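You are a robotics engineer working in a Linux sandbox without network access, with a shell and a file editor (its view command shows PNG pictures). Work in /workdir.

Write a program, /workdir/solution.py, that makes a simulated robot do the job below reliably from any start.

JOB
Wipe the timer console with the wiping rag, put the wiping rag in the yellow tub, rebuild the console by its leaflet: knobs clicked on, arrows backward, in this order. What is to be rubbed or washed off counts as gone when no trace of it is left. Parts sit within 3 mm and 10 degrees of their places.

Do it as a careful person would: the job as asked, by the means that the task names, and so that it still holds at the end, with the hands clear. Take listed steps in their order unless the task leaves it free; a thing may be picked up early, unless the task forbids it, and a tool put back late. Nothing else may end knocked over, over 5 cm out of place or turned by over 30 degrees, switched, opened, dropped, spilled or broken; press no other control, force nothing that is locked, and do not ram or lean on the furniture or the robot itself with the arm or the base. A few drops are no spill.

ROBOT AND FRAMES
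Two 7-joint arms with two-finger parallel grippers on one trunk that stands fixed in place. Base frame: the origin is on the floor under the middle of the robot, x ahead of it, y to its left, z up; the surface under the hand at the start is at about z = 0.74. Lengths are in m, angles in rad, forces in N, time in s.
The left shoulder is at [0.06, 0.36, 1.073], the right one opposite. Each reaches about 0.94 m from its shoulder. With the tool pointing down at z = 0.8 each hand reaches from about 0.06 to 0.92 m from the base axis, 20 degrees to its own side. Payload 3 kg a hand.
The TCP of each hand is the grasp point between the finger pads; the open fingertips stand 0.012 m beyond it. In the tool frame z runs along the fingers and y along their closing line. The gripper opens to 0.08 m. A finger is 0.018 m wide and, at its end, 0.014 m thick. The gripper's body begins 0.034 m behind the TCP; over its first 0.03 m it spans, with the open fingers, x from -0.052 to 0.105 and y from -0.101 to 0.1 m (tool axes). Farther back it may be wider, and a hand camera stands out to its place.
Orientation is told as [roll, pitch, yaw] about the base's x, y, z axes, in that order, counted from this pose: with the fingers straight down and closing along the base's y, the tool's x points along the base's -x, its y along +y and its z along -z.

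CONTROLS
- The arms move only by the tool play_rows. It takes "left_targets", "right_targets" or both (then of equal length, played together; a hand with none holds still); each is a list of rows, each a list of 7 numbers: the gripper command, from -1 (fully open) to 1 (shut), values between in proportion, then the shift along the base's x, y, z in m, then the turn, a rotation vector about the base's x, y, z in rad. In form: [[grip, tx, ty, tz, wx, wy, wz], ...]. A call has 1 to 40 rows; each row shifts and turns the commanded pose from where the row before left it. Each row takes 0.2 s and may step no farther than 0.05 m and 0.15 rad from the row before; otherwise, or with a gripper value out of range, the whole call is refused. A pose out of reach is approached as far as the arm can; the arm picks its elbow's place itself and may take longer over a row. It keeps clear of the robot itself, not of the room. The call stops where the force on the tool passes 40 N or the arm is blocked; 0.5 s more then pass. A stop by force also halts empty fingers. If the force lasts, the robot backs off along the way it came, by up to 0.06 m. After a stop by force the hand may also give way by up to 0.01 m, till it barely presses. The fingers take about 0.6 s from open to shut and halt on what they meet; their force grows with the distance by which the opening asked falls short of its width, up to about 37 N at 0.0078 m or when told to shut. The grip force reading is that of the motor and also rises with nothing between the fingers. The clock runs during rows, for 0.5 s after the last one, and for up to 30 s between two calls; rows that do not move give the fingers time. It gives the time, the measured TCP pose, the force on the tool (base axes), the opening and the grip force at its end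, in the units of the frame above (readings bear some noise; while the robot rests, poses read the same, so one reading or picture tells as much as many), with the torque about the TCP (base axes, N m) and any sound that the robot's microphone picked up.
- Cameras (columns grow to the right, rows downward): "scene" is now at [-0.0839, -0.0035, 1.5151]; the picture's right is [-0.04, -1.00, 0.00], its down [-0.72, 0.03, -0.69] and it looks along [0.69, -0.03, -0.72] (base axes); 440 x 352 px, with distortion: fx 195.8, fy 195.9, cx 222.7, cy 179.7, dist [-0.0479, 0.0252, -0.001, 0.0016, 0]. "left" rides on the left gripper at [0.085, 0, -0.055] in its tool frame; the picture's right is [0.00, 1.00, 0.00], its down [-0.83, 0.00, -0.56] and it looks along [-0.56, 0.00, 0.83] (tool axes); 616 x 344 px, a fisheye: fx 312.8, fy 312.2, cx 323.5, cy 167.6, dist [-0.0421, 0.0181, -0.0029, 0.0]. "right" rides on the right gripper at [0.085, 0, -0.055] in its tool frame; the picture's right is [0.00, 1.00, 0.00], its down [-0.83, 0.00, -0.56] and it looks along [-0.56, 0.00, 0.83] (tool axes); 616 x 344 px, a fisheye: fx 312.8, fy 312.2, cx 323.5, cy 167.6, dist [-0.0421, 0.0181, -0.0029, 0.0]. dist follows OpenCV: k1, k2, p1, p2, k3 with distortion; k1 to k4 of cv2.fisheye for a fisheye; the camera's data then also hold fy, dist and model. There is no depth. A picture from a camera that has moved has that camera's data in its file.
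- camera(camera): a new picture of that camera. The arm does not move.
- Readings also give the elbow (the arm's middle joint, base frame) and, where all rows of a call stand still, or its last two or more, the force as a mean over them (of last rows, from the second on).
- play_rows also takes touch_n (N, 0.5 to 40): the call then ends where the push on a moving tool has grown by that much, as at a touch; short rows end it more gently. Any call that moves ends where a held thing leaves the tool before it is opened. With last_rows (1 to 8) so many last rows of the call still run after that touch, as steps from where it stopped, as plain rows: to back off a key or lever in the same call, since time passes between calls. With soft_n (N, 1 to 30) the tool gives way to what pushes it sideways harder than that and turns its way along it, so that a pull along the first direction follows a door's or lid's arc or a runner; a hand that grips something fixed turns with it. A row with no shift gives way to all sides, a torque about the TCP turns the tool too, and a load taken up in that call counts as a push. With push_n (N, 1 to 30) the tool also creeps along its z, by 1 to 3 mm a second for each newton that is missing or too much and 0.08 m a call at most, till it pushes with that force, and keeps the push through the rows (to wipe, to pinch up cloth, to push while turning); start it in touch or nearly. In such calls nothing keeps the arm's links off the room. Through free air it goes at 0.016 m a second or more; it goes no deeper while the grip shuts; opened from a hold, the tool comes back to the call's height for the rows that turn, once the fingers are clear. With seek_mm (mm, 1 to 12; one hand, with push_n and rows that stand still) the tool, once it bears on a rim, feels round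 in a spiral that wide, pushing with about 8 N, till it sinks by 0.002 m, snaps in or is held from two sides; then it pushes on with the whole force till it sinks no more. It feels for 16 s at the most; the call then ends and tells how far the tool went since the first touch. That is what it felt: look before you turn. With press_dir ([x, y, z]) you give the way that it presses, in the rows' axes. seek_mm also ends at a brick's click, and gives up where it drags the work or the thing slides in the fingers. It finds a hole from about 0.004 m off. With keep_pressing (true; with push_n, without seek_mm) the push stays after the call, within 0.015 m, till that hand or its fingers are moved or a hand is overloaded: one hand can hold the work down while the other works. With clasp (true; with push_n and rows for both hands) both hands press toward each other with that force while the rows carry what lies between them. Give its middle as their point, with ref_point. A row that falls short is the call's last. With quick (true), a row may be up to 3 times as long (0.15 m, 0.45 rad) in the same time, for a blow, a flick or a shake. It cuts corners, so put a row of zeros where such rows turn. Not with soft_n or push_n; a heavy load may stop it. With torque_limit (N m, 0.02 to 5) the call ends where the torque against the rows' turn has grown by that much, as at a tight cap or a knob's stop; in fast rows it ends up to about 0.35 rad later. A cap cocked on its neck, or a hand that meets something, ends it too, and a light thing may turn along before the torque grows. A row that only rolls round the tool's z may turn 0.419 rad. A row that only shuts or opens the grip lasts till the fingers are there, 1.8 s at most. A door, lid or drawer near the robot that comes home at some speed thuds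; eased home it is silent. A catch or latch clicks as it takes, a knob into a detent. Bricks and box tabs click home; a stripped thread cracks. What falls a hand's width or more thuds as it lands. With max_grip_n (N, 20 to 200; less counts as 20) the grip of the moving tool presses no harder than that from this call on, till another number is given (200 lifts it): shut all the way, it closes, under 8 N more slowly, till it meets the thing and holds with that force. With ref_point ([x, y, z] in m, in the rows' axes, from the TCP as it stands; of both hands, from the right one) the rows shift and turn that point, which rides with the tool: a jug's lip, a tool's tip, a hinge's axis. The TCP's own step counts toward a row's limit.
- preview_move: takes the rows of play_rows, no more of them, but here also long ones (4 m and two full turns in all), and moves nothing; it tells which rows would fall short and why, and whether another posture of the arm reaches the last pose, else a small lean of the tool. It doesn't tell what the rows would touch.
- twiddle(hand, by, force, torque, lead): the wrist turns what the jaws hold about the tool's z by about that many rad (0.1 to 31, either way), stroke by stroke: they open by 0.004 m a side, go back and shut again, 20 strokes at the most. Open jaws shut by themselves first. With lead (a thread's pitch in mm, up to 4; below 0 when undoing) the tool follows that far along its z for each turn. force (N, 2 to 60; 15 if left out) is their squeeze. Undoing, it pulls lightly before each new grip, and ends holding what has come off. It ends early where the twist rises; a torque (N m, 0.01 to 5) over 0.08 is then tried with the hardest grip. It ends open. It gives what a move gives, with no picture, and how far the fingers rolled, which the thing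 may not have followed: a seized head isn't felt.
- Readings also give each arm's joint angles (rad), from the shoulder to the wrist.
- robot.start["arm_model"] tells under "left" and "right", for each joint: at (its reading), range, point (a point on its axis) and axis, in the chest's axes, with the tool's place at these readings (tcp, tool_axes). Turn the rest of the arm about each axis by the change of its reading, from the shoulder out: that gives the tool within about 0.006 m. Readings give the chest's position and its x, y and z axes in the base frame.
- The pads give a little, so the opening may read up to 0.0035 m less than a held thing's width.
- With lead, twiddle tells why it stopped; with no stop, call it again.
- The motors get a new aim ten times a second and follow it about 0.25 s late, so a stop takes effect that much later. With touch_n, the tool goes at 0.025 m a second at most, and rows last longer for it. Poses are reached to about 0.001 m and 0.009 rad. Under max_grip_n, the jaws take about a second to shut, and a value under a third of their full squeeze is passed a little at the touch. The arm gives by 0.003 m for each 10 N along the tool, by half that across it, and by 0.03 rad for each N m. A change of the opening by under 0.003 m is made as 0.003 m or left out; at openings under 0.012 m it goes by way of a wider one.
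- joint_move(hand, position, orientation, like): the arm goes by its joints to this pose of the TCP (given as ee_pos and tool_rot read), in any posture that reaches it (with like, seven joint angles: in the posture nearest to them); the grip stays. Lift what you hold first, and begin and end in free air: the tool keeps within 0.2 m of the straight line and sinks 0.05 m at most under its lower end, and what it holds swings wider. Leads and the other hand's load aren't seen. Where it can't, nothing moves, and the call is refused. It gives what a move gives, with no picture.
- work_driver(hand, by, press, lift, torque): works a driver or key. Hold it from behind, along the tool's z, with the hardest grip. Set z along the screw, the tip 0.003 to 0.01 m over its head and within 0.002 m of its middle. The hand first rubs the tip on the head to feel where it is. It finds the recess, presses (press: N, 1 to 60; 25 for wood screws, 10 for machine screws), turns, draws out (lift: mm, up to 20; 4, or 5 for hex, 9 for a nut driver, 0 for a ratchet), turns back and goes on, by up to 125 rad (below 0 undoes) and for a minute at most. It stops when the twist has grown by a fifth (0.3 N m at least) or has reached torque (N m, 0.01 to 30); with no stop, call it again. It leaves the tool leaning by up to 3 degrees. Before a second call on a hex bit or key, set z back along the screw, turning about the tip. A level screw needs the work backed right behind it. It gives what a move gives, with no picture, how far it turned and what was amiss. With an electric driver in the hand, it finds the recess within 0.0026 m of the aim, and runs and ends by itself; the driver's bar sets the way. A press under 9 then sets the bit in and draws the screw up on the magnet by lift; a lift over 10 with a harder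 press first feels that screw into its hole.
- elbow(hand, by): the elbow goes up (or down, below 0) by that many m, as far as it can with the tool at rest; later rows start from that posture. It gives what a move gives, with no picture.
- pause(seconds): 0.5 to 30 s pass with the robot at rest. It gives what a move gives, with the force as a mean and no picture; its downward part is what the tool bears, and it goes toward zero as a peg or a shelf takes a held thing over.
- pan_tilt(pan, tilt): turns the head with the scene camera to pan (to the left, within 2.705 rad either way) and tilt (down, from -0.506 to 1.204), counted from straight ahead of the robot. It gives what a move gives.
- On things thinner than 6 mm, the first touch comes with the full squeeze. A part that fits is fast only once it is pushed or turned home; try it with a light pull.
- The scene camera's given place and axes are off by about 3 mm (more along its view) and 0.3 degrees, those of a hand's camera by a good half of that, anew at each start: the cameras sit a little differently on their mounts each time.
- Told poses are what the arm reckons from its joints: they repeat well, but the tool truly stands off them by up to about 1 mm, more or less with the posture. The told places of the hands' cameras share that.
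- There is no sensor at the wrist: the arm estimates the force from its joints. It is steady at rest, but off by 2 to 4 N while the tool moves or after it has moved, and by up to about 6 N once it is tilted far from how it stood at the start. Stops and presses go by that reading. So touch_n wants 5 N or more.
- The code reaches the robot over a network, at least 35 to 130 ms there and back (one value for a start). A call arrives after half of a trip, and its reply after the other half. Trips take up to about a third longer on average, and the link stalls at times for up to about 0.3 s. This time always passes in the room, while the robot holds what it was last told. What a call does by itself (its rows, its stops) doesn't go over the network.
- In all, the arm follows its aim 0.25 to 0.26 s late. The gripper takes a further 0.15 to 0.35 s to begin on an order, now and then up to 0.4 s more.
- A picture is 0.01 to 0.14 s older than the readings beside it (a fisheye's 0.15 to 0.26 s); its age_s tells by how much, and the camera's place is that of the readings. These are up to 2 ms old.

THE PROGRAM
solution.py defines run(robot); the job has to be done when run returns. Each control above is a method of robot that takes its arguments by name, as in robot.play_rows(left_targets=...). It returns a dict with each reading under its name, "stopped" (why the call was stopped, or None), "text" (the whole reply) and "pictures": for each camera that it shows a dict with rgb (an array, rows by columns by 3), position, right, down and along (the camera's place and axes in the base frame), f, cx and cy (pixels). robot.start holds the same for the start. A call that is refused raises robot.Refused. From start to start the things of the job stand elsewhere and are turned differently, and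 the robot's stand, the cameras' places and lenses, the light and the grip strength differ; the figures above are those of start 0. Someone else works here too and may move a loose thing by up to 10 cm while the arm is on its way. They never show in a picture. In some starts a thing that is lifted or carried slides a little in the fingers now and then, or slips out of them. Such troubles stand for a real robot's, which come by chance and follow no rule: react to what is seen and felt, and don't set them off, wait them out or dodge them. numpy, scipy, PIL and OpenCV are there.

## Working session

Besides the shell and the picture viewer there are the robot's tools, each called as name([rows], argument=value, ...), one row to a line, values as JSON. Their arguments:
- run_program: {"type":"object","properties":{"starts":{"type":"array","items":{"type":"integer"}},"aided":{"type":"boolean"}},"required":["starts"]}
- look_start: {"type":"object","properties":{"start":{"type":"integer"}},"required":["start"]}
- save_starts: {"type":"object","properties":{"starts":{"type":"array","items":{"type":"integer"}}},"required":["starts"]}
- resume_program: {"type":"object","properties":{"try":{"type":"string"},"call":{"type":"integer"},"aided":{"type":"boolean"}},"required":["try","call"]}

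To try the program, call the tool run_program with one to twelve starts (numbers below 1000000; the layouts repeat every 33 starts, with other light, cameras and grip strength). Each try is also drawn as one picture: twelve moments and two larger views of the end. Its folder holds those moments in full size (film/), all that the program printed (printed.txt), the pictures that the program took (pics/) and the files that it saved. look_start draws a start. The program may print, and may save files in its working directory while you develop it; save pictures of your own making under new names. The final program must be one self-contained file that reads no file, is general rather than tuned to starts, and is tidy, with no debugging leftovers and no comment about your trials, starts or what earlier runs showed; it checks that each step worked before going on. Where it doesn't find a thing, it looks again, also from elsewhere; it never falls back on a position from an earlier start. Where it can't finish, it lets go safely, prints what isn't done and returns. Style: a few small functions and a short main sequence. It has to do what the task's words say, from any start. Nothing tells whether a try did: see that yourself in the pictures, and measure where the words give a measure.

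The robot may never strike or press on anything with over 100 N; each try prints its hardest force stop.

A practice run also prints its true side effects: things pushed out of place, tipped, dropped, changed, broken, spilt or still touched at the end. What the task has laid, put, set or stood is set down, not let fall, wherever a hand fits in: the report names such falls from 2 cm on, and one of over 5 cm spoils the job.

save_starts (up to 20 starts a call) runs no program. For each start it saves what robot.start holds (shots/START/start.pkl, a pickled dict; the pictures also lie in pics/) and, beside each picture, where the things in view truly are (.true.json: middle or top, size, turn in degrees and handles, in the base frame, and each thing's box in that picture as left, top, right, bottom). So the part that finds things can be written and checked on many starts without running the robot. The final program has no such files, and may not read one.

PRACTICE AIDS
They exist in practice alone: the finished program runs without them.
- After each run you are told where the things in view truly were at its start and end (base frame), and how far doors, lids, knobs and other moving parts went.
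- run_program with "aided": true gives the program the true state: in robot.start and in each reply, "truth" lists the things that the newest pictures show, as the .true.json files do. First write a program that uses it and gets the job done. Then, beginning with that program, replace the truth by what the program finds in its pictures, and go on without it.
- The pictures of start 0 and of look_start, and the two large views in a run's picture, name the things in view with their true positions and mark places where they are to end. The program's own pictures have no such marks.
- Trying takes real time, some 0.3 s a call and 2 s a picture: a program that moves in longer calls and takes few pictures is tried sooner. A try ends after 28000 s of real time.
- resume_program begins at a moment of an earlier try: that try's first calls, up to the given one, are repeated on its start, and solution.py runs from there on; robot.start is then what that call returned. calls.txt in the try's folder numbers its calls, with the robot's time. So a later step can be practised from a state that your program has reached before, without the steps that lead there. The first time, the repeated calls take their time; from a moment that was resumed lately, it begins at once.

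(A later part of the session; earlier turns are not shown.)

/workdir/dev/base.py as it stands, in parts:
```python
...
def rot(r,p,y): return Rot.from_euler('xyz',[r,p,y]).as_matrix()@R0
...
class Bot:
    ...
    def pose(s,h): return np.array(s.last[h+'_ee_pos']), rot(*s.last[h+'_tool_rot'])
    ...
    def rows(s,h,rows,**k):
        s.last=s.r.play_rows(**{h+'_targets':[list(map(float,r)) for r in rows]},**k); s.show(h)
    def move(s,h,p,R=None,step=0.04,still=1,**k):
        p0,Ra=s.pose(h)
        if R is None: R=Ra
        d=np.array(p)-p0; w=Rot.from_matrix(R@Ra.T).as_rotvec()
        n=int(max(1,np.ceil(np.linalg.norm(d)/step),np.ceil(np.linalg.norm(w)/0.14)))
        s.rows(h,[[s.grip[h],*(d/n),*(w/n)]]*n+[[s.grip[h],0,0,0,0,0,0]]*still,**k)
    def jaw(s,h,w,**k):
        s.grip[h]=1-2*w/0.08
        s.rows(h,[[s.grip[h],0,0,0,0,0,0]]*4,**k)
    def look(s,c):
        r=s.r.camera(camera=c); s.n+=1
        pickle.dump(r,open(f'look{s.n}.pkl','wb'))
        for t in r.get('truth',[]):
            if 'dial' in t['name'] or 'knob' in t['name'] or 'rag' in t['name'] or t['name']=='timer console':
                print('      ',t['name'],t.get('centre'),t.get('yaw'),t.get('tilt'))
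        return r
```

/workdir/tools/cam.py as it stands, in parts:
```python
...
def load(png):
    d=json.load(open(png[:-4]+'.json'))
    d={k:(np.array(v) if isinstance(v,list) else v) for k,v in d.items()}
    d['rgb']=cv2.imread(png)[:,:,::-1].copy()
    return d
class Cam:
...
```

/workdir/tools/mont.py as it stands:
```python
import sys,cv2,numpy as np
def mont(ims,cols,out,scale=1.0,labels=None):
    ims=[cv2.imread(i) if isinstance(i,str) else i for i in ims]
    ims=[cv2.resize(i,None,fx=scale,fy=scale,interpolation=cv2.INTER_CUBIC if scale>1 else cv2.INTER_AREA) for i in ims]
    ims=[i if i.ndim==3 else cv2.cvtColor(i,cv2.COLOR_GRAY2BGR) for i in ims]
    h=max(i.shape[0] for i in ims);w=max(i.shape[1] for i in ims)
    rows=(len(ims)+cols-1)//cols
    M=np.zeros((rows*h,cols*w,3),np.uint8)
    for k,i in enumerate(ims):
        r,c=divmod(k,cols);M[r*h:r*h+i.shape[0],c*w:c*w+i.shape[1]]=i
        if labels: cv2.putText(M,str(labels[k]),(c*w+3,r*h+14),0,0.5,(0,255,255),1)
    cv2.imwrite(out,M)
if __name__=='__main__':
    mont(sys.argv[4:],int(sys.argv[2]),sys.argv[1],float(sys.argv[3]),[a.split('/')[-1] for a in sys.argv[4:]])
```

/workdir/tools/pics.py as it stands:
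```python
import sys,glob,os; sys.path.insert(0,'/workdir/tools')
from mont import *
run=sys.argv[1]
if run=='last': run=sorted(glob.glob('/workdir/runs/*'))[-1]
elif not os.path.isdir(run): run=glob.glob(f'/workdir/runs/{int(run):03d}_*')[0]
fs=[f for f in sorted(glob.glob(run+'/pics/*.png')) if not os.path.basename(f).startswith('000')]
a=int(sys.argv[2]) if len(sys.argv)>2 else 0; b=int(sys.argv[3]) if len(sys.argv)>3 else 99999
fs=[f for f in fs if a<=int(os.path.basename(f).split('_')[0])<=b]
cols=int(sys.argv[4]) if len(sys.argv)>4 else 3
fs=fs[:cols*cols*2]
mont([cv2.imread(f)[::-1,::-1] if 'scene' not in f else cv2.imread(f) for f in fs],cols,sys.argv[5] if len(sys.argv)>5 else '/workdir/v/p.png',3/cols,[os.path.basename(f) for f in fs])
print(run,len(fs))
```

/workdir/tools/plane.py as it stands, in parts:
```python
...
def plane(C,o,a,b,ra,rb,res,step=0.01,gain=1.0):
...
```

View /workdir/v/p.png

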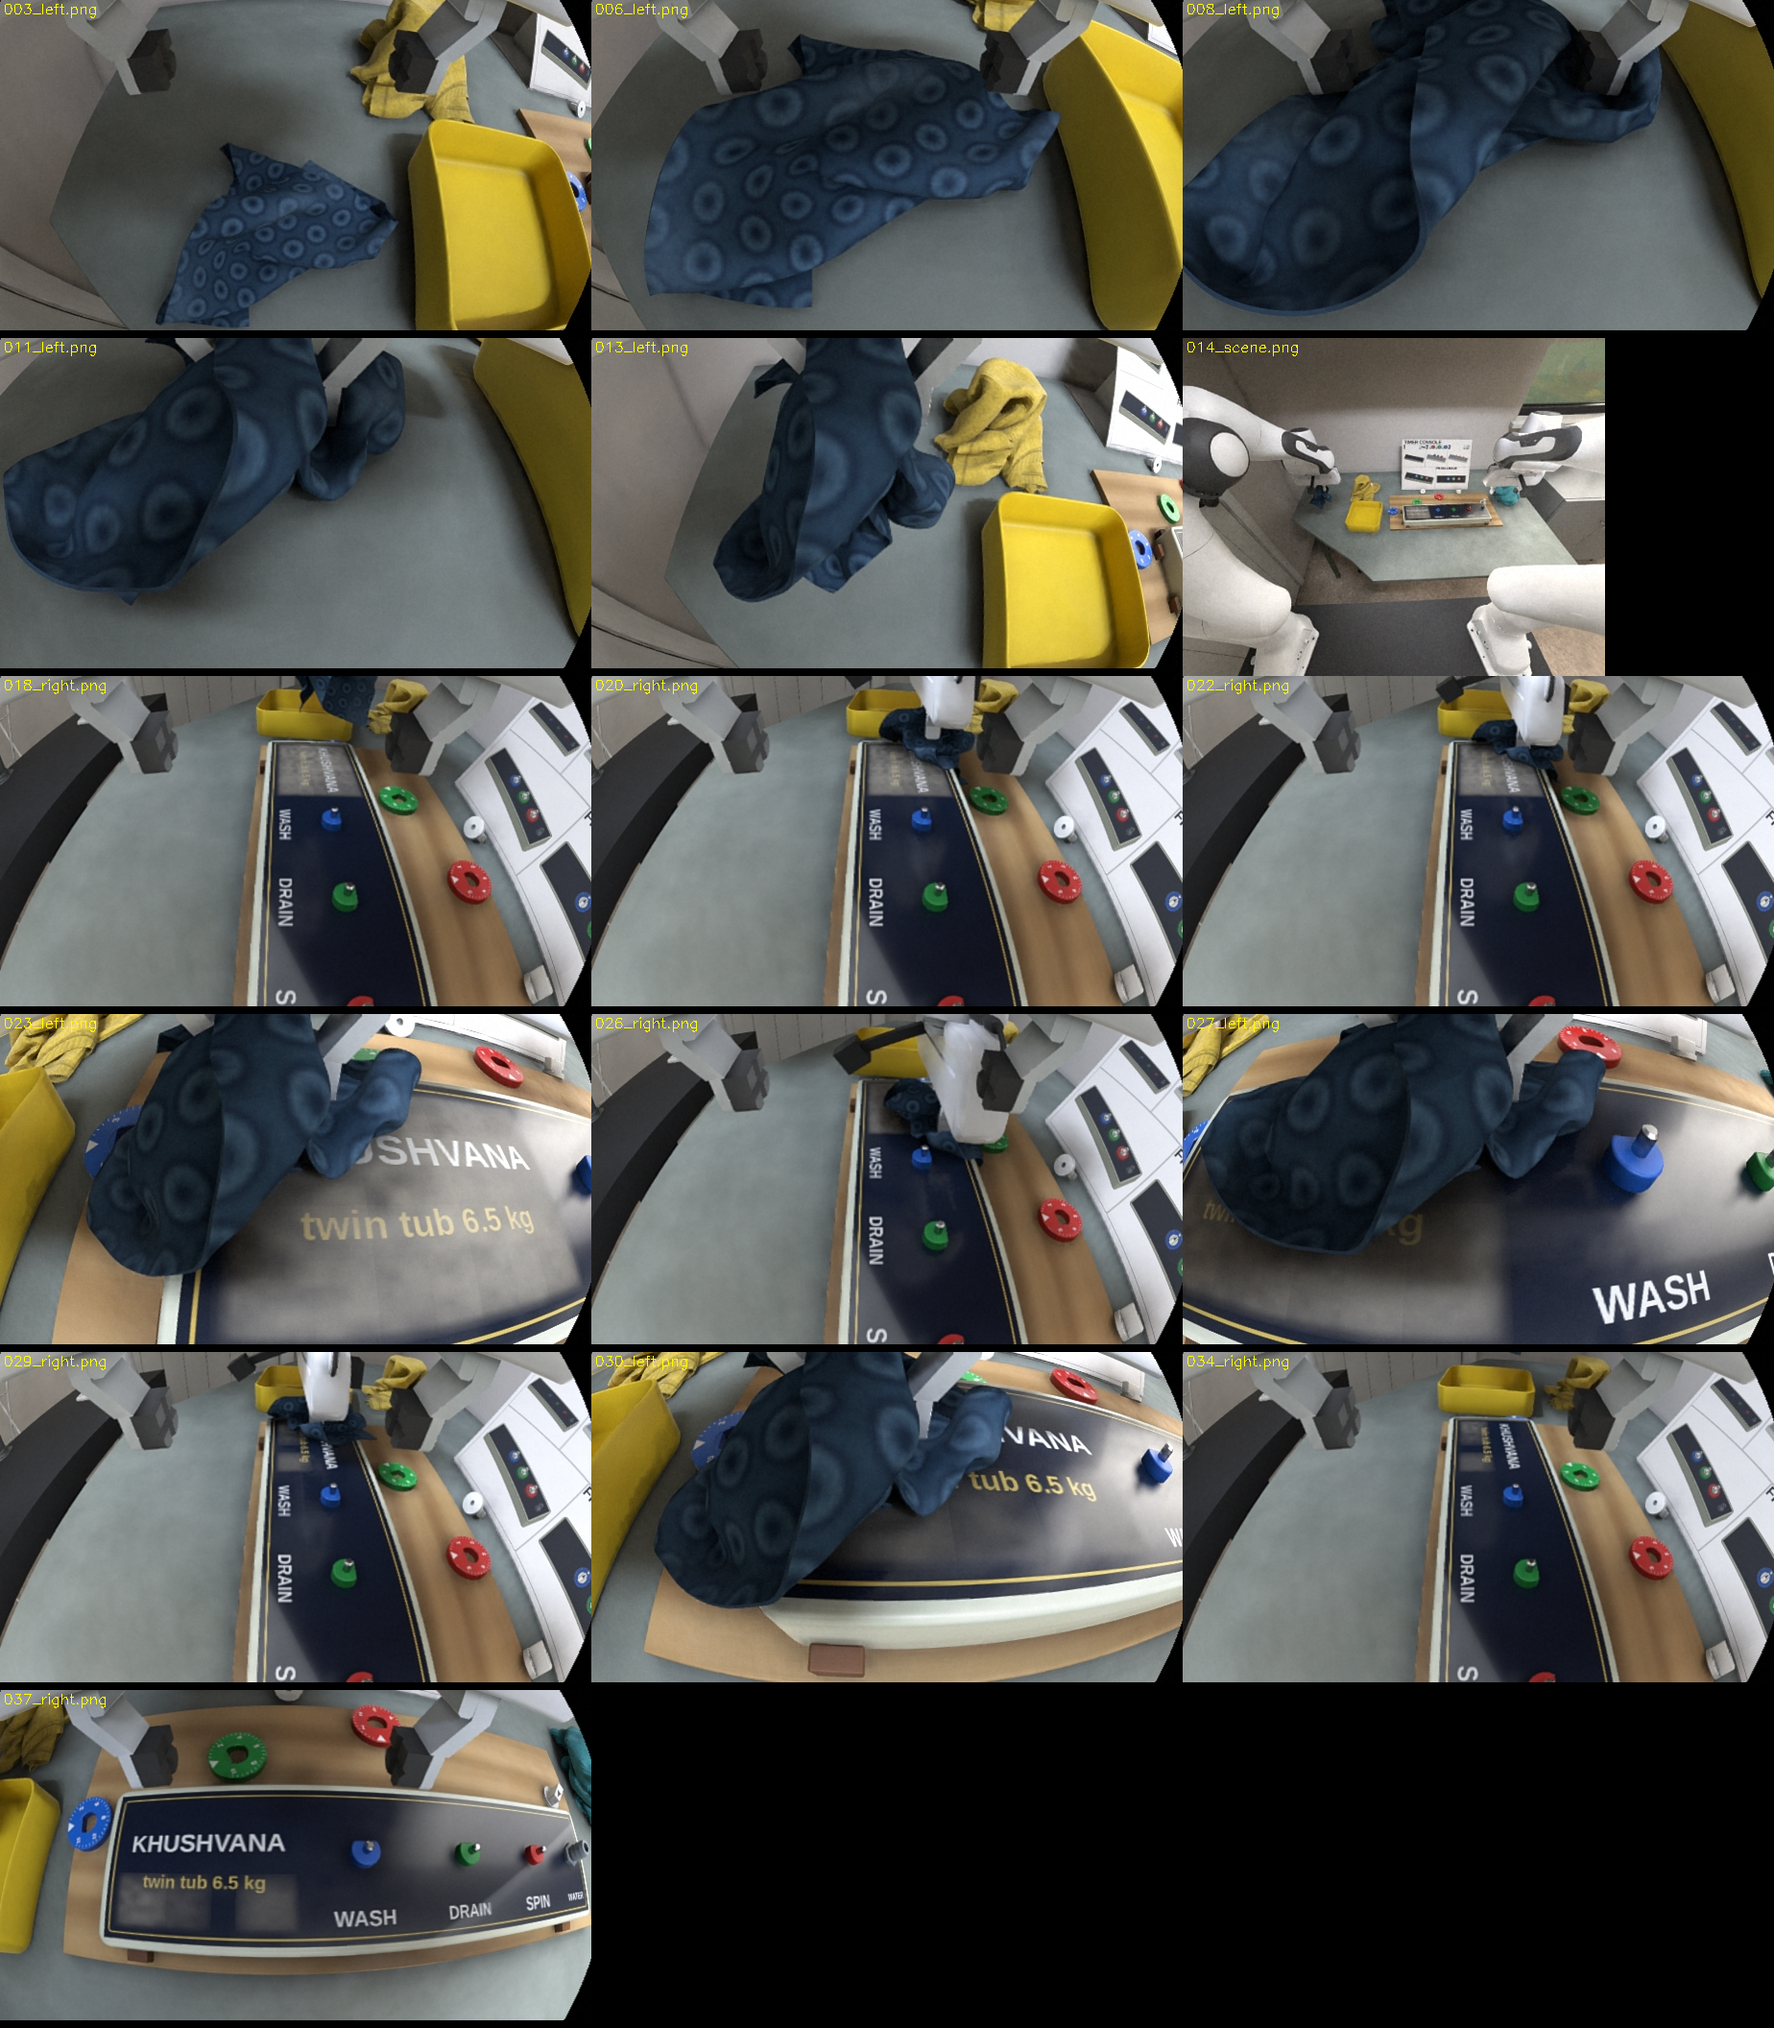

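```bash
cd /workdir; python3 - <<'E'
import sys; sys.path.insert(0,'tools')
from cam import *; from mont import *; from plane import plane
L=lambda r,n:Cam(load(f'runs/{r}/pics/{n}.png'))
a=plane(L('007_start0','037_right'),[0.59,-0.3,0.7925],[0,-1,0],[-1,0,0],(-0.24,0.0),(-0.07,0.07),0.00025,gain=1.5)
b=plane(L('004_start0','020_right'),[0.59,-0.3,0.7925],[0,-1,0],[-1,0,0],(-0.24,0.0),(-0.07,0.07),0.00025,gain=1.5)
c=plane(L('004_start0','020_right'),[0.59,-0.3,0.7925],[0,-1,0],[-1,0,0],(0.0,0.24),(-0.07,0.07),0.00025,gain=1.5)
d=plane(L('004_start0','020_right'),[0.59,-0.3,0.801],[0,-1,0],[-1,0,0],(-0.08,0.16),(-0.07,0.07),0.00025,gain=1.5)
mont([a,d,b,c],2,'v/a.png')
E
```

```text
(no output)
```

View /workdir/v/a.png

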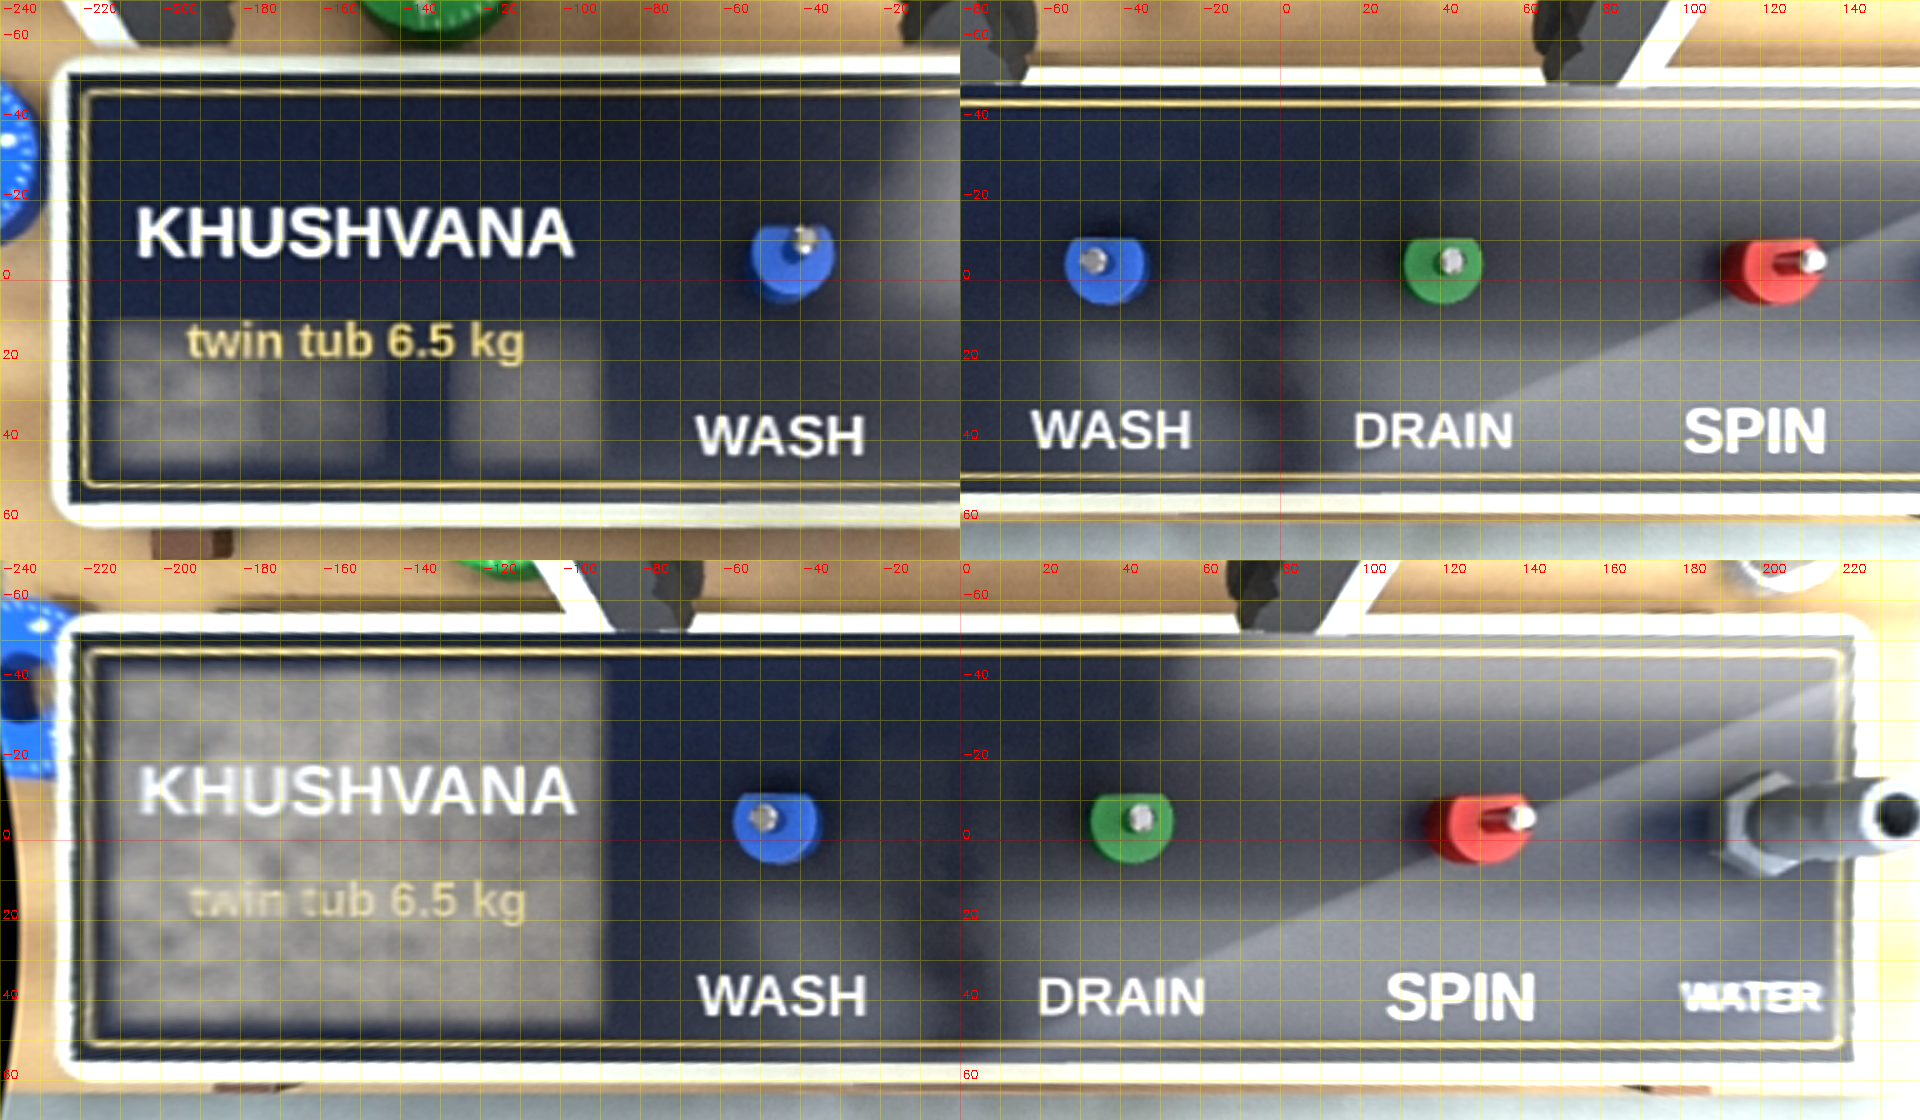

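```bash
cd /workdir; cat > dev/e4.py <<'E'
def find(r,name,near=None):
    c=[t for t in r['truth'] if t['name']==name]
    if near is not None: c.sort(key=lambda t:np.linalg.norm(np.array(t['centre'][:2])-near[:2]))
    return np.array(c[0]['centre']),np.radians(c[0]['yaw'])
def wrap(a): return (a+np.pi)%(2*np.pi)-np.pi
def run(robot):
    b=Bot(robot); h='right'
    b.move('left',[0.5,0.35,1.05],rot(0,0,0))
    con,_=find(robot.start,'timer console')
    boss={'blue':con+[0.006,0.045,0],'green':con+[0.006,-0.04,0],'red':con+[0.006,-0.125,0]}
    # red dial
    p,yaw=find(robot.start,'red dial'); turn=wrap(-np.pi/2-yaw); y0=-turn/2
    b.jaw(h,0.072)
    b.move(h,[p[0],p[1],0.86],rot(0,0,y0)); 
    b.move(h,[p[0],p[1],0.80]); p,yaw=find(b.look(h),'red dial')
    b.move(h,[p[0],p[1],0.7655],touch_n=8)
    b.jaw(h,0.04); b.look(h)
    b.move(h,[p[0],p[1],0.85]); b.look(h)
    t=boss['red']
    b.move(h,[t[0],t[1],0.85],rot(0,0,y0+turn)); 
    b.move(h,[t[0],t[1],0.83]); b.look(h)
    b.move(h,[t[0],t[1],0.80],touch_n=8); b.look(h)
    b.rows(h,[[b.grip[h],0,0,0,0,0,0]]*5,push_n=10,seek_mm=4); b.look(h)
    b.jaw(h,0.066); b.move(h,[t[0],t[1],0.87]); b.look(h)
    # knob
    p,yaw=find(robot.start,'timer knob',np.array([0.686,-0.55]))
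    b.jaw(h,0.035)
    y0=wrap(yaw+np.pi/2+np.pi)
    b.move(h,[p[0],p[1],0.87],rot(0,0,y0)); 
    b.move(h,[p[0],p[1],0.82]); p,yaw=find(b.look(h),'timer knob',p)
    y0=wrap(yaw+np.pi/2+np.pi)
    b.move(h,[p[0],p[1],0.87],rot(0,0,y0)); 
    b.move(h,[p[0],p[1],0.81]); p,yaw=find(b.look(h),'timer knob',p)
    b.move(h,[p[0],p[1],0.773],touch_n=8); b.look(h)
    b.jaw(h,0.0); b.look(h)
    b.move(h,[p[0],p[1],0.86]); b.look(h)
    b.move(h,[t[0],t[1],0.86],rot(0,0,-np.pi*0.6 if y0<0 else np.pi*0.6)); 
    b.move(h,[t[0],t[1],0.86],rot(0,0,-np.pi*0.66 if y0<0 else np.pi*0.66)); b.look(h)
    b.move(h,[t[0],t[1],0.84]); b.look(h)
    b.move(h,[t[0],t[1],0.815],touch_n=6); b.look(h)
    b.rows(h,[[b.grip[h],0,0,0,0,0,0]]*5,push_n=25,seek_mm=4); b.look(h)
    p,_=b.pose(h)
    b.move(h,p+[0,0,0.003],touch_n=5)
    b.jaw(h,0.03); b.move(h,[t[0],t[1],0.87]); b.look(h)
E
cat dev/base.py dev/e4.py > solution.py
```

```text
(no output)
```

run_program(starts=[0], aided=true)

```text
start 0: the program ran to its end; ended at 71 s after 46 calls; force stops 0; side effects: none; picture: runs/008_start0/film.png
truly, at the start (base frame, m): wiping rag middle [0.62, 0.322, 0.756], its own corners [[0.69, 0.297, 0.742], [0.693, 0.375, 0.755], [0.551, 0.344, 0.741], [0.644, 0.331, 0.76]], 23% lying open; timer console middle [0.59, -0.3, 0.785], turned -90.0 degrees; rag tub top [0.599, 0.133, 0.744], turned -97.0 degrees; blue dial middle [0.639, -0.019, 0.756], turned 10.0 degrees; green dial middle [0.701, -0.161, 0.756], turned 26.0 degrees; red dial middle [0.747, -0.299, 0.756], turned 89.0 degrees; timer knob middle [0.808, -0.209, 0.751], turned -178.0 degrees; timer knob middle [0.786, -0.428, 0.758], turned 9.0 degrees; timer knob middle [0.686, -0.55, 0.763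], turned 41.0 degrees; yellow tub middle [0.599, 0.133, 0.767], turned -97.0 degrees; console parts board middle [0.645, -0.3, 0.753], turned -90.0 degrees; yellow t-shirt middle [0.826, 0.156, 0.775], its own corners (two of the hem, then the upper outer ends) [[0.922, 0.17, 0.742], [0.835, 0.19, 0.742], [0.75, 0.223, 0.741], [0.865, 0.069, 0.741]], the middle of its top edge [0.74, 0.106, 0.749], 22% lying open; console leaflet middle [0.926, -0.295, 0.873], turned -92.0 degrees
truly, at the end (base frame, m): wiping rag middle [0.62, 0.322, 0.756], its own corners [[0.69, 0.297, 0.742], [0.693, 0.375, 0.755], [0.551, 0.344, 0.741], [0.644, 0.331, 0.76]], 23% lying open; timer console middle [0.587, -0.3, 0.785], turned -90.0 degrees; rag tub top [0.599, 0.133, 0.744], turned -97.0 degrees; blue dial middle [0.638, -0.02, 0.756], turned 10.0 degrees; green dial middle [0.699, -0.162, 0.756], turned 26.0 degrees; red dial middle [0.592, -0.425, 0.796], turned -91.0 degrees; timer knob middle [0.808, -0.209, 0.751], turned -178.0 degrees; timer knob middle [0.785, -0.429, 0.757], turned 12.0 degrees; timer knob middle [0.593, -0.425, 0.814], turned -29.0 degrees; console parts board middle [0.643, -0.301, 0.753], turned -90.0 degrees; teal t-shirt middle [0.739, -0.708, 0.769], its own corners (two of the hem, then the upper outer ends) [[0.793, -0.692, 0.741], [0.781, -0.755, 0.741], [0.747, -0.808, 0.742], [0.694, -0.692, 0.741]], the middle of its top edge [0.744, -0.762, 0.767], 21% lying open; console leaflet middle [0.926, -0.295, 0.873], turned -92.0 degrees; yellow tub middle [0.599, 0.133, 0.767], turned -97.0 degrees
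r knob [0.785, -0.429, 0.757] 12.0 29
       timer knob [0.596, -0.425, 0.83] -29.0 0
 t 61.9 [0.5962, -0.4256, 0.8316] [0.0, -0.005, -2.081] F [1.2, 1.1, 0.0] w 0.0115 37.0 stop stopped in row 1 (right hand): the force on the tool changed by as much as was asked; the commanded pose now lies on the row's line, as far along as the tool got ["stopped in row 1 (right hand): the force on the tool changed by as much as was asked; the commanded pose now lies on the row's line, as far along as the tool got"]
       wiping rag [0.62, 0.322, 0.756] None None
       timer console [0.587, -0.3, 0.785] -90.0 0
       rag tub None -97.0 None
       blue dial [0.638, -0.02, 0.756] 10.0 0
       green dial [0.699, -0.162, 0.756] 26.0 0
       red dial [0.592, -0.426, 0.796] -91.0 0
       timer knob [0.808, -0.209, 0.751] -178.0 122
       timer knob [0.785, -0.429, 0.757] 12.0 29
       timer knob [0.596, -0.425, 0.822] -29.0 0
 t 67.0 [0.5926, -0.425, 0.8231] [0.005, -0.002, -2.079] F [1.3, 0.9, 1.2] w 0.0115 37.3 stop stopped in row 5 (right hand): it sank and bears again, or is held from two sides; the commanded pose is now the measured one ['the right tool went since the first touch: [-0.0037, 0.0005, -0.0086]', 'stopped in row 5 (right hand): it sank and bears again, or is held from two sides; the commanded pose is now the measured one']
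       wiping rag [0.62, 0.322, 0.756] None None
       timer console [0.587, -0.3, 0.785] -90.0 0
       rag tub None -97.0 None
       blue dial [0.638, -0.02, 0.756] 10.0 0
       green dial [0.699, -0.162, 0.756] 26.0 0
       red dial [0.592, -0.426, 0.796] -91.0 0
       timer knob [0.808, -0.209, 0.751] -178.0 122
       timer knob [0.785, -0.429, 0.757] 12.0 28
       timer knob [0.593, -0.425, 0.814] -29.0 0
 t 68.0 [0.5927, -0.425, 0.8236] [0.005, -0.002, -2.079] F [0.9, 1.4, -0.5] w 0.0115 37.4 stop None []
 t 69.8 [0.5926, -0.4252, 0.8244] [0.005, -0.002, -2.079] F [1.6, 1.3, 0.0] w 0.0305 0.0 stop None []
 t 71.0 [0.5961, -0.4251, 0.8696] [0.005, -0.002, -2.079] F [0.8, 1.4, 0.1] w 0.0305 0.0 stop None []
       wiping rag [0.62, 0.322, 0.756] None None
       timer console [0.587, -0.3, 0.785] -90.0 0
       rag tub None -97.0 None
       blue dial [0.638, -0.02, 0.756] 10.0 0
       green dial [0.699, -0.162, 0.756] 26.0 0
       red dial [0.592, -0.425, 0.796] -91.0 0
       timer knob [0.808, -0.209, 0.751] -178.0 122
       timer knob [0.785, -0.429, 0.757] 12.0 28
       timer knob [0.593, -0.425, 0.814] -29.0 0
```

```bash
cd /workdir; python3 tools/pics.py last; grep -E "^ t |red dial|knob \[0.[56]" runs/008_start0/printed.txt | cut -c1-420
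```

```text
/workdir/runs/008_start0 17
 t 2.2 [0.4999, 0.3503, 1.0499] [0.0, 0.0, -0.002] F [-0.6, -1.2, 0.6] w 0.08 0.1 stop None []
 t 3.9 [0.5248, -0.3321, 1.0303] [0.0, 0.0, 0.0] F [-0.5, -0.1, 0.5] w 0.072 0.1 stop None []
 t 7.2 [0.7469, -0.2991, 0.8595] [-0.002, -0.002, 1.564] F [1.1, 0.5, -1.6] w 0.072 0.1 stop None []
 t 8.4 [0.7469, -0.2984, 0.8003] [-0.002, 0.0, 1.564] F [0.9, 2.4, 0.7] w 0.072 0.1 stop None []
       red dial [0.747, -0.299, 0.756] 89.0 0
       timer knob [0.686, -0.55, 0.763] 41.0 0
 t 10.6 [0.7469, -0.2998, 0.7652] [-0.002, 0.0, 1.564] F [2.7, 1.0, 0.4] w 0.072 0.1 stop None []
 t 12.4 [0.7468, -0.2998, 0.7652] [-0.002, 0.0, 1.564] F [2.7, 1.0, 0.7] w 0.053 36.6 stop None []
       red dial [0.747, -0.299, 0.757] 89.0 0
       timer knob [0.686, -0.55, 0.763] 41.0 0
 t 13.8 [0.7471, -0.2979, 0.8511] [-0.002, -0.002, 1.564] F [0.7, -0.3, -0.4] w 0.053 36.9 stop None []
       red dial [0.747, -0.297, 0.842] 89.0 0
       timer knob [0.686, -0.55, 0.763] 41.0 0
 t 19.2 [0.5955, -0.425, 0.8504] [0.002, 0.005, -1.564] F [1.4, 1.4, -0.4] w 0.053 37.6 stop None []
 t 20.2 [0.5955, -0.4249, 0.8299] [0.002, 0.005, -1.562] F [0.4, 0.8, -0.6] w 0.053 37.5 stop None []
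       red dial [0.596, -0.426, 0.821] -90.0 0
       timer knob [0.686, -0.55, 0.763] 41.0 0
 t 22.2 [0.5968, -0.4244, 0.8052] [0.002, 0.005, -1.564] F [0.2, 0.6, 0.2] w 0.053 37.2 stop stopped in row 2 (right hand): the force on the tool changed by as much as was asked; the commanded pose now lies on the row's line, as far along as the tool got ["stopped in row 2 (right hand): the force on the tool changed by as much as was asked; the commanded pose now lies on the row's line, as far along as the tool got"]
       red dial [0.597, -0.425, 0.797] -90.0 0
       timer knob [0.686, -0.55, 0.763] 41.0 0
 t 39.5 [0.5916, -0.4247, 0.8047] [0.0, 0.002, -1.567] F [4.3, 3.2, 4.8] w 0.053 36.8 stop None ['the right tool went since the first touch: [-0.0049, -0.0002, -0.0005]']
       red dial [0.592, -0.426, 0.796] -91.0 0
       timer knob [0.683, -0.551, 0.763] 41.0 0
 t 41.8 [0.5916, -0.4247, 0.8048] [-0.002, 0.002, -1.569] F [-0.2, 1.2, -0.2] w 0.066 0.0 stop None []
 t 43.0 [0.5941, -0.4262, 0.8658] [-0.009, 0.002, -1.569] F [0.1, 1.7, -0.9] w 0.066 0.1 stop None []
       red dial [0.592, -0.426, 0.796] -91.0 0
       timer knob [0.683, -0.551, 0.763] 41.0 0
 t 44.8 [0.5942, -0.4262, 0.8657] [-0.009, 0.002, -1.569] F [0.1, 1.7, -0.9] w 0.035 0.0 stop None []
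 t 46.8 [0.6864, -0.5499, 0.8698] [0.004, -0.004, -0.853] F [0.5, 1.4, 0.1] w 0.035 0.1 stop None []
 t 47.9 [0.686, -0.5496, 0.8204] [0.004, -0.003, -0.855] F [1.9, 1.6, -0.6] w 0.035 0.0 stop None []
       red dial [0.592, -0.426, 0.796] -91.0 0
       timer knob [0.683, -0.551, 0.763] 41.0 0
 t 49.2 [0.6824, -0.5507, 0.8702] [-0.002, 0.0, -0.855] F [1.2, 1.2, 0.8] w 0.035 0.0 stop None []
 t 50.4 [0.6837, -0.5509, 0.8101] [-0.002, 0.0, -0.855] F [1.7, 1.6, -0.8] w 0.035 0.0 stop None []
       red dial [0.592, -0.426, 0.796] -91.0 0
       timer knob [0.683, -0.551, 0.763] 41.0 0
 t 52.7 [0.6833, -0.5513, 0.7727] [-0.002, 0.0, -0.855] F [0.9, 1.7, 0.1] w 0.035 0.1 stop None []
       red dial [0.592, -0.426, 0.796] -91.0 0
       timer knob [0.683, -0.551, 0.763] 41.0 0
 t 54.5 [0.6833, -0.5514, 0.7728] [-0.002, 0.0, -0.855] F [1.0, 1.5, 0.2] w 0.0115 37.0 stop None []
       red dial [0.592, -0.426, 0.796] -91.0 0
       timer knob [0.683, -0.551, 0.763] 41.0 0
 t 56.0 [0.6829, -0.5509, 0.8601] [-0.002, 0.0, -0.855] F [1.5, 1.6, 0.0] w 0.0115 36.6 stop None []
       red dial [0.592, -0.426, 0.796] -91.0 0
       timer knob [0.682, -0.551, 0.85] 41.0 0
 t 58.4 [0.5951, -0.4259, 0.8599] [-0.003, 0.007, -1.883] F [1.5, 0.7, 0.3] w 0.0115 37.0 stop None []
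 t 59.6 [0.5961, -0.424, 0.8608] [0.0, -0.005, -2.072] F [0.1, 1.8, -0.5] w 0.0115 36.8 stop None []
       red dial [0.592, -0.426, 0.796] -91.0 0
       timer knob [0.596, -0.424, 0.851] -29.0 0
 t 60.6 [0.596, -0.4254, 0.8395] [0.0, -0.005, -2.079] F [1.2, 1.5, 1.3] w 0.0115 37.2 stop None []
       red dial [0.592, -0.426, 0.796] -91.0 0
       timer knob [0.596, -0.425, 0.83] -29.0 0
 t 61.9 [0.5962, -0.4256, 0.8316] [0.0, -0.005, -2.081] F [1.2, 1.1, 0.0] w 0.0115 37.0 stop stopped in row 1 (right hand): the force on the tool changed by as much as was asked; the commanded pose now lies on the row's line, as far along as the tool got ["stopped in row 1 (right hand): the force on the tool changed by as much as was asked; the commanded pose now lies on the row's line, as far along as the tool got"]
       red dial [0.592, -0.426, 0.796] -91.0 0
       timer knob [0.596, -0.425, 0.822] -29.0 0
 t 67.0 [0.5926, -0.425, 0.8231] [0.005, -0.002, -2.079] F [1.3, 0.9, 1.2] w 0.0115 37.3 stop stopped in row 5 (right hand): it sank and bears again, or is held from two sides; the commanded pose is now the measured one ['the right tool went since the first touch: [-0.0037, 0.0005, -0.0086]', 'stopped in row 5 (right hand): it sank and bears again, or is held from two sides; the commanded pose is now the measured one
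       red dial [0.592, -0.426, 0.796] -91.0 0
       timer knob [0.593, -0.425, 0.814] -29.0 0
 t 68.0 [0.5927, -0.425, 0.8236] [0.005, -0.002, -2.079] F [0.9, 1.4, -0.5] w 0.0115 37.4 stop None []
 t 69.8 [0.5926, -0.4252, 0.8244] [0.005, -0.002, -2.079] F [1.6, 1.3, 0.0] w 0.0305 0.0 stop None []
 t 71.0 [0.5961, -0.4251, 0.8696] [0.005, -0.002, -2.079] F [0.8, 1.4, 0.1] w 0.0305 0.0 stop None []
       red dial [0.592, -0.425, 0.796] -91.0 0
       timer knob [0.593, -0.425, 0.814] -29.0 0
```

View /workdir/v/p.png

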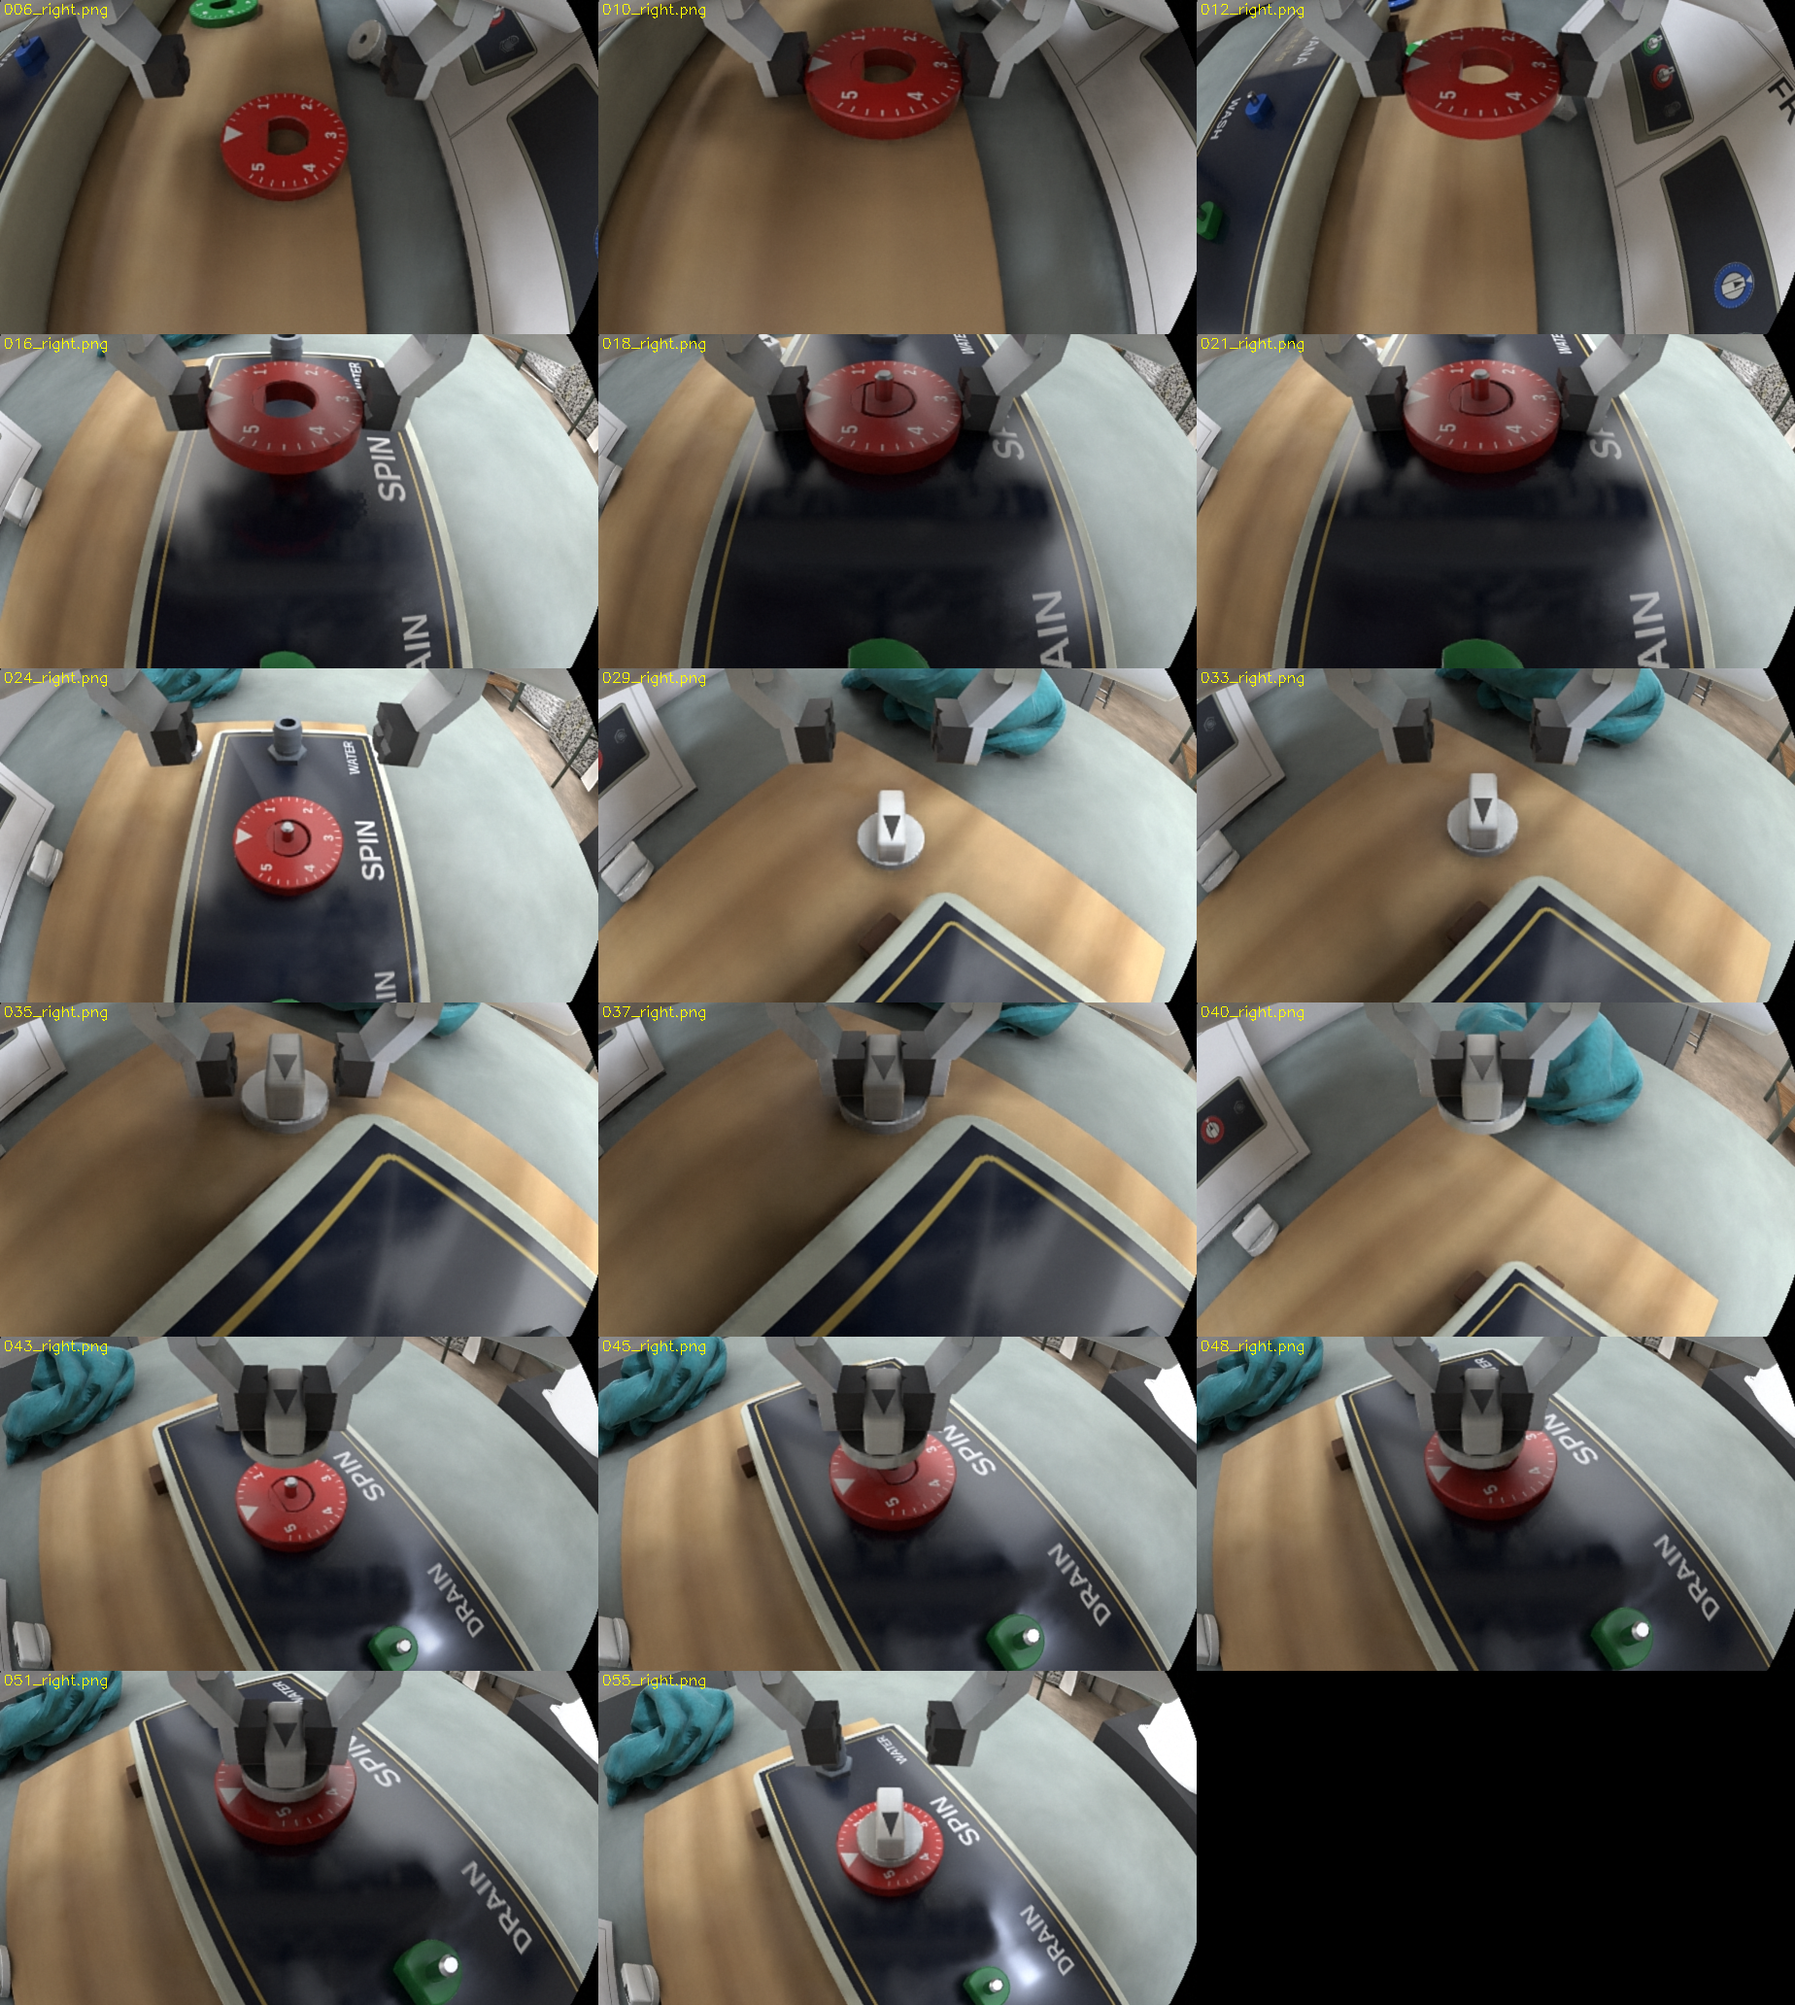

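```bash
cd /workdir; sed -n 34,46p runs/008_start0/calls.txt; cat > dev/e5.py <<'E'
def run(robot):
    b=Bot(robot); h='right'; b.grip[h]=1
    print(robot.start['text'])
    def tr():
        r=robot.camera(camera='right')
        print('     ',[(t['centre'],t['yaw'],t['foot_top_z']) for t in r['truth'] if t['name']=='timer knob'][-1])
    for k in range(8):
        b.rows(h,[[1,0,0,-0.001,0,0,0]]+[[1,0,0,0,0,0,0]]*2); tr()
        if b.last[h+'_force'][2]>28: break
    print(b.last['text'])
    for k in range(14):
        b.rows(h,[[1,0,0,0.001,0,0,0]]+[[1,0,0,0,0,0,0]]*2); tr()
        if b.last[h+'_force'][2]<-14: break
E
cat dev/base.py dev/e5.py > solution.py
```

```text
34 58.4 s play_rows
35 59.6 s play_rows
36 59.6 s camera
37 60.6 s play_rows
38 60.6 s camera
39 61.9 s play_rows
40 62.0 s camera
41 67.0 s play_rows
42 67.0 s camera
43 68.0 s play_rows
44 69.8 s play_rows
45 71.0 s play_rows
46 71.0 s camera
```

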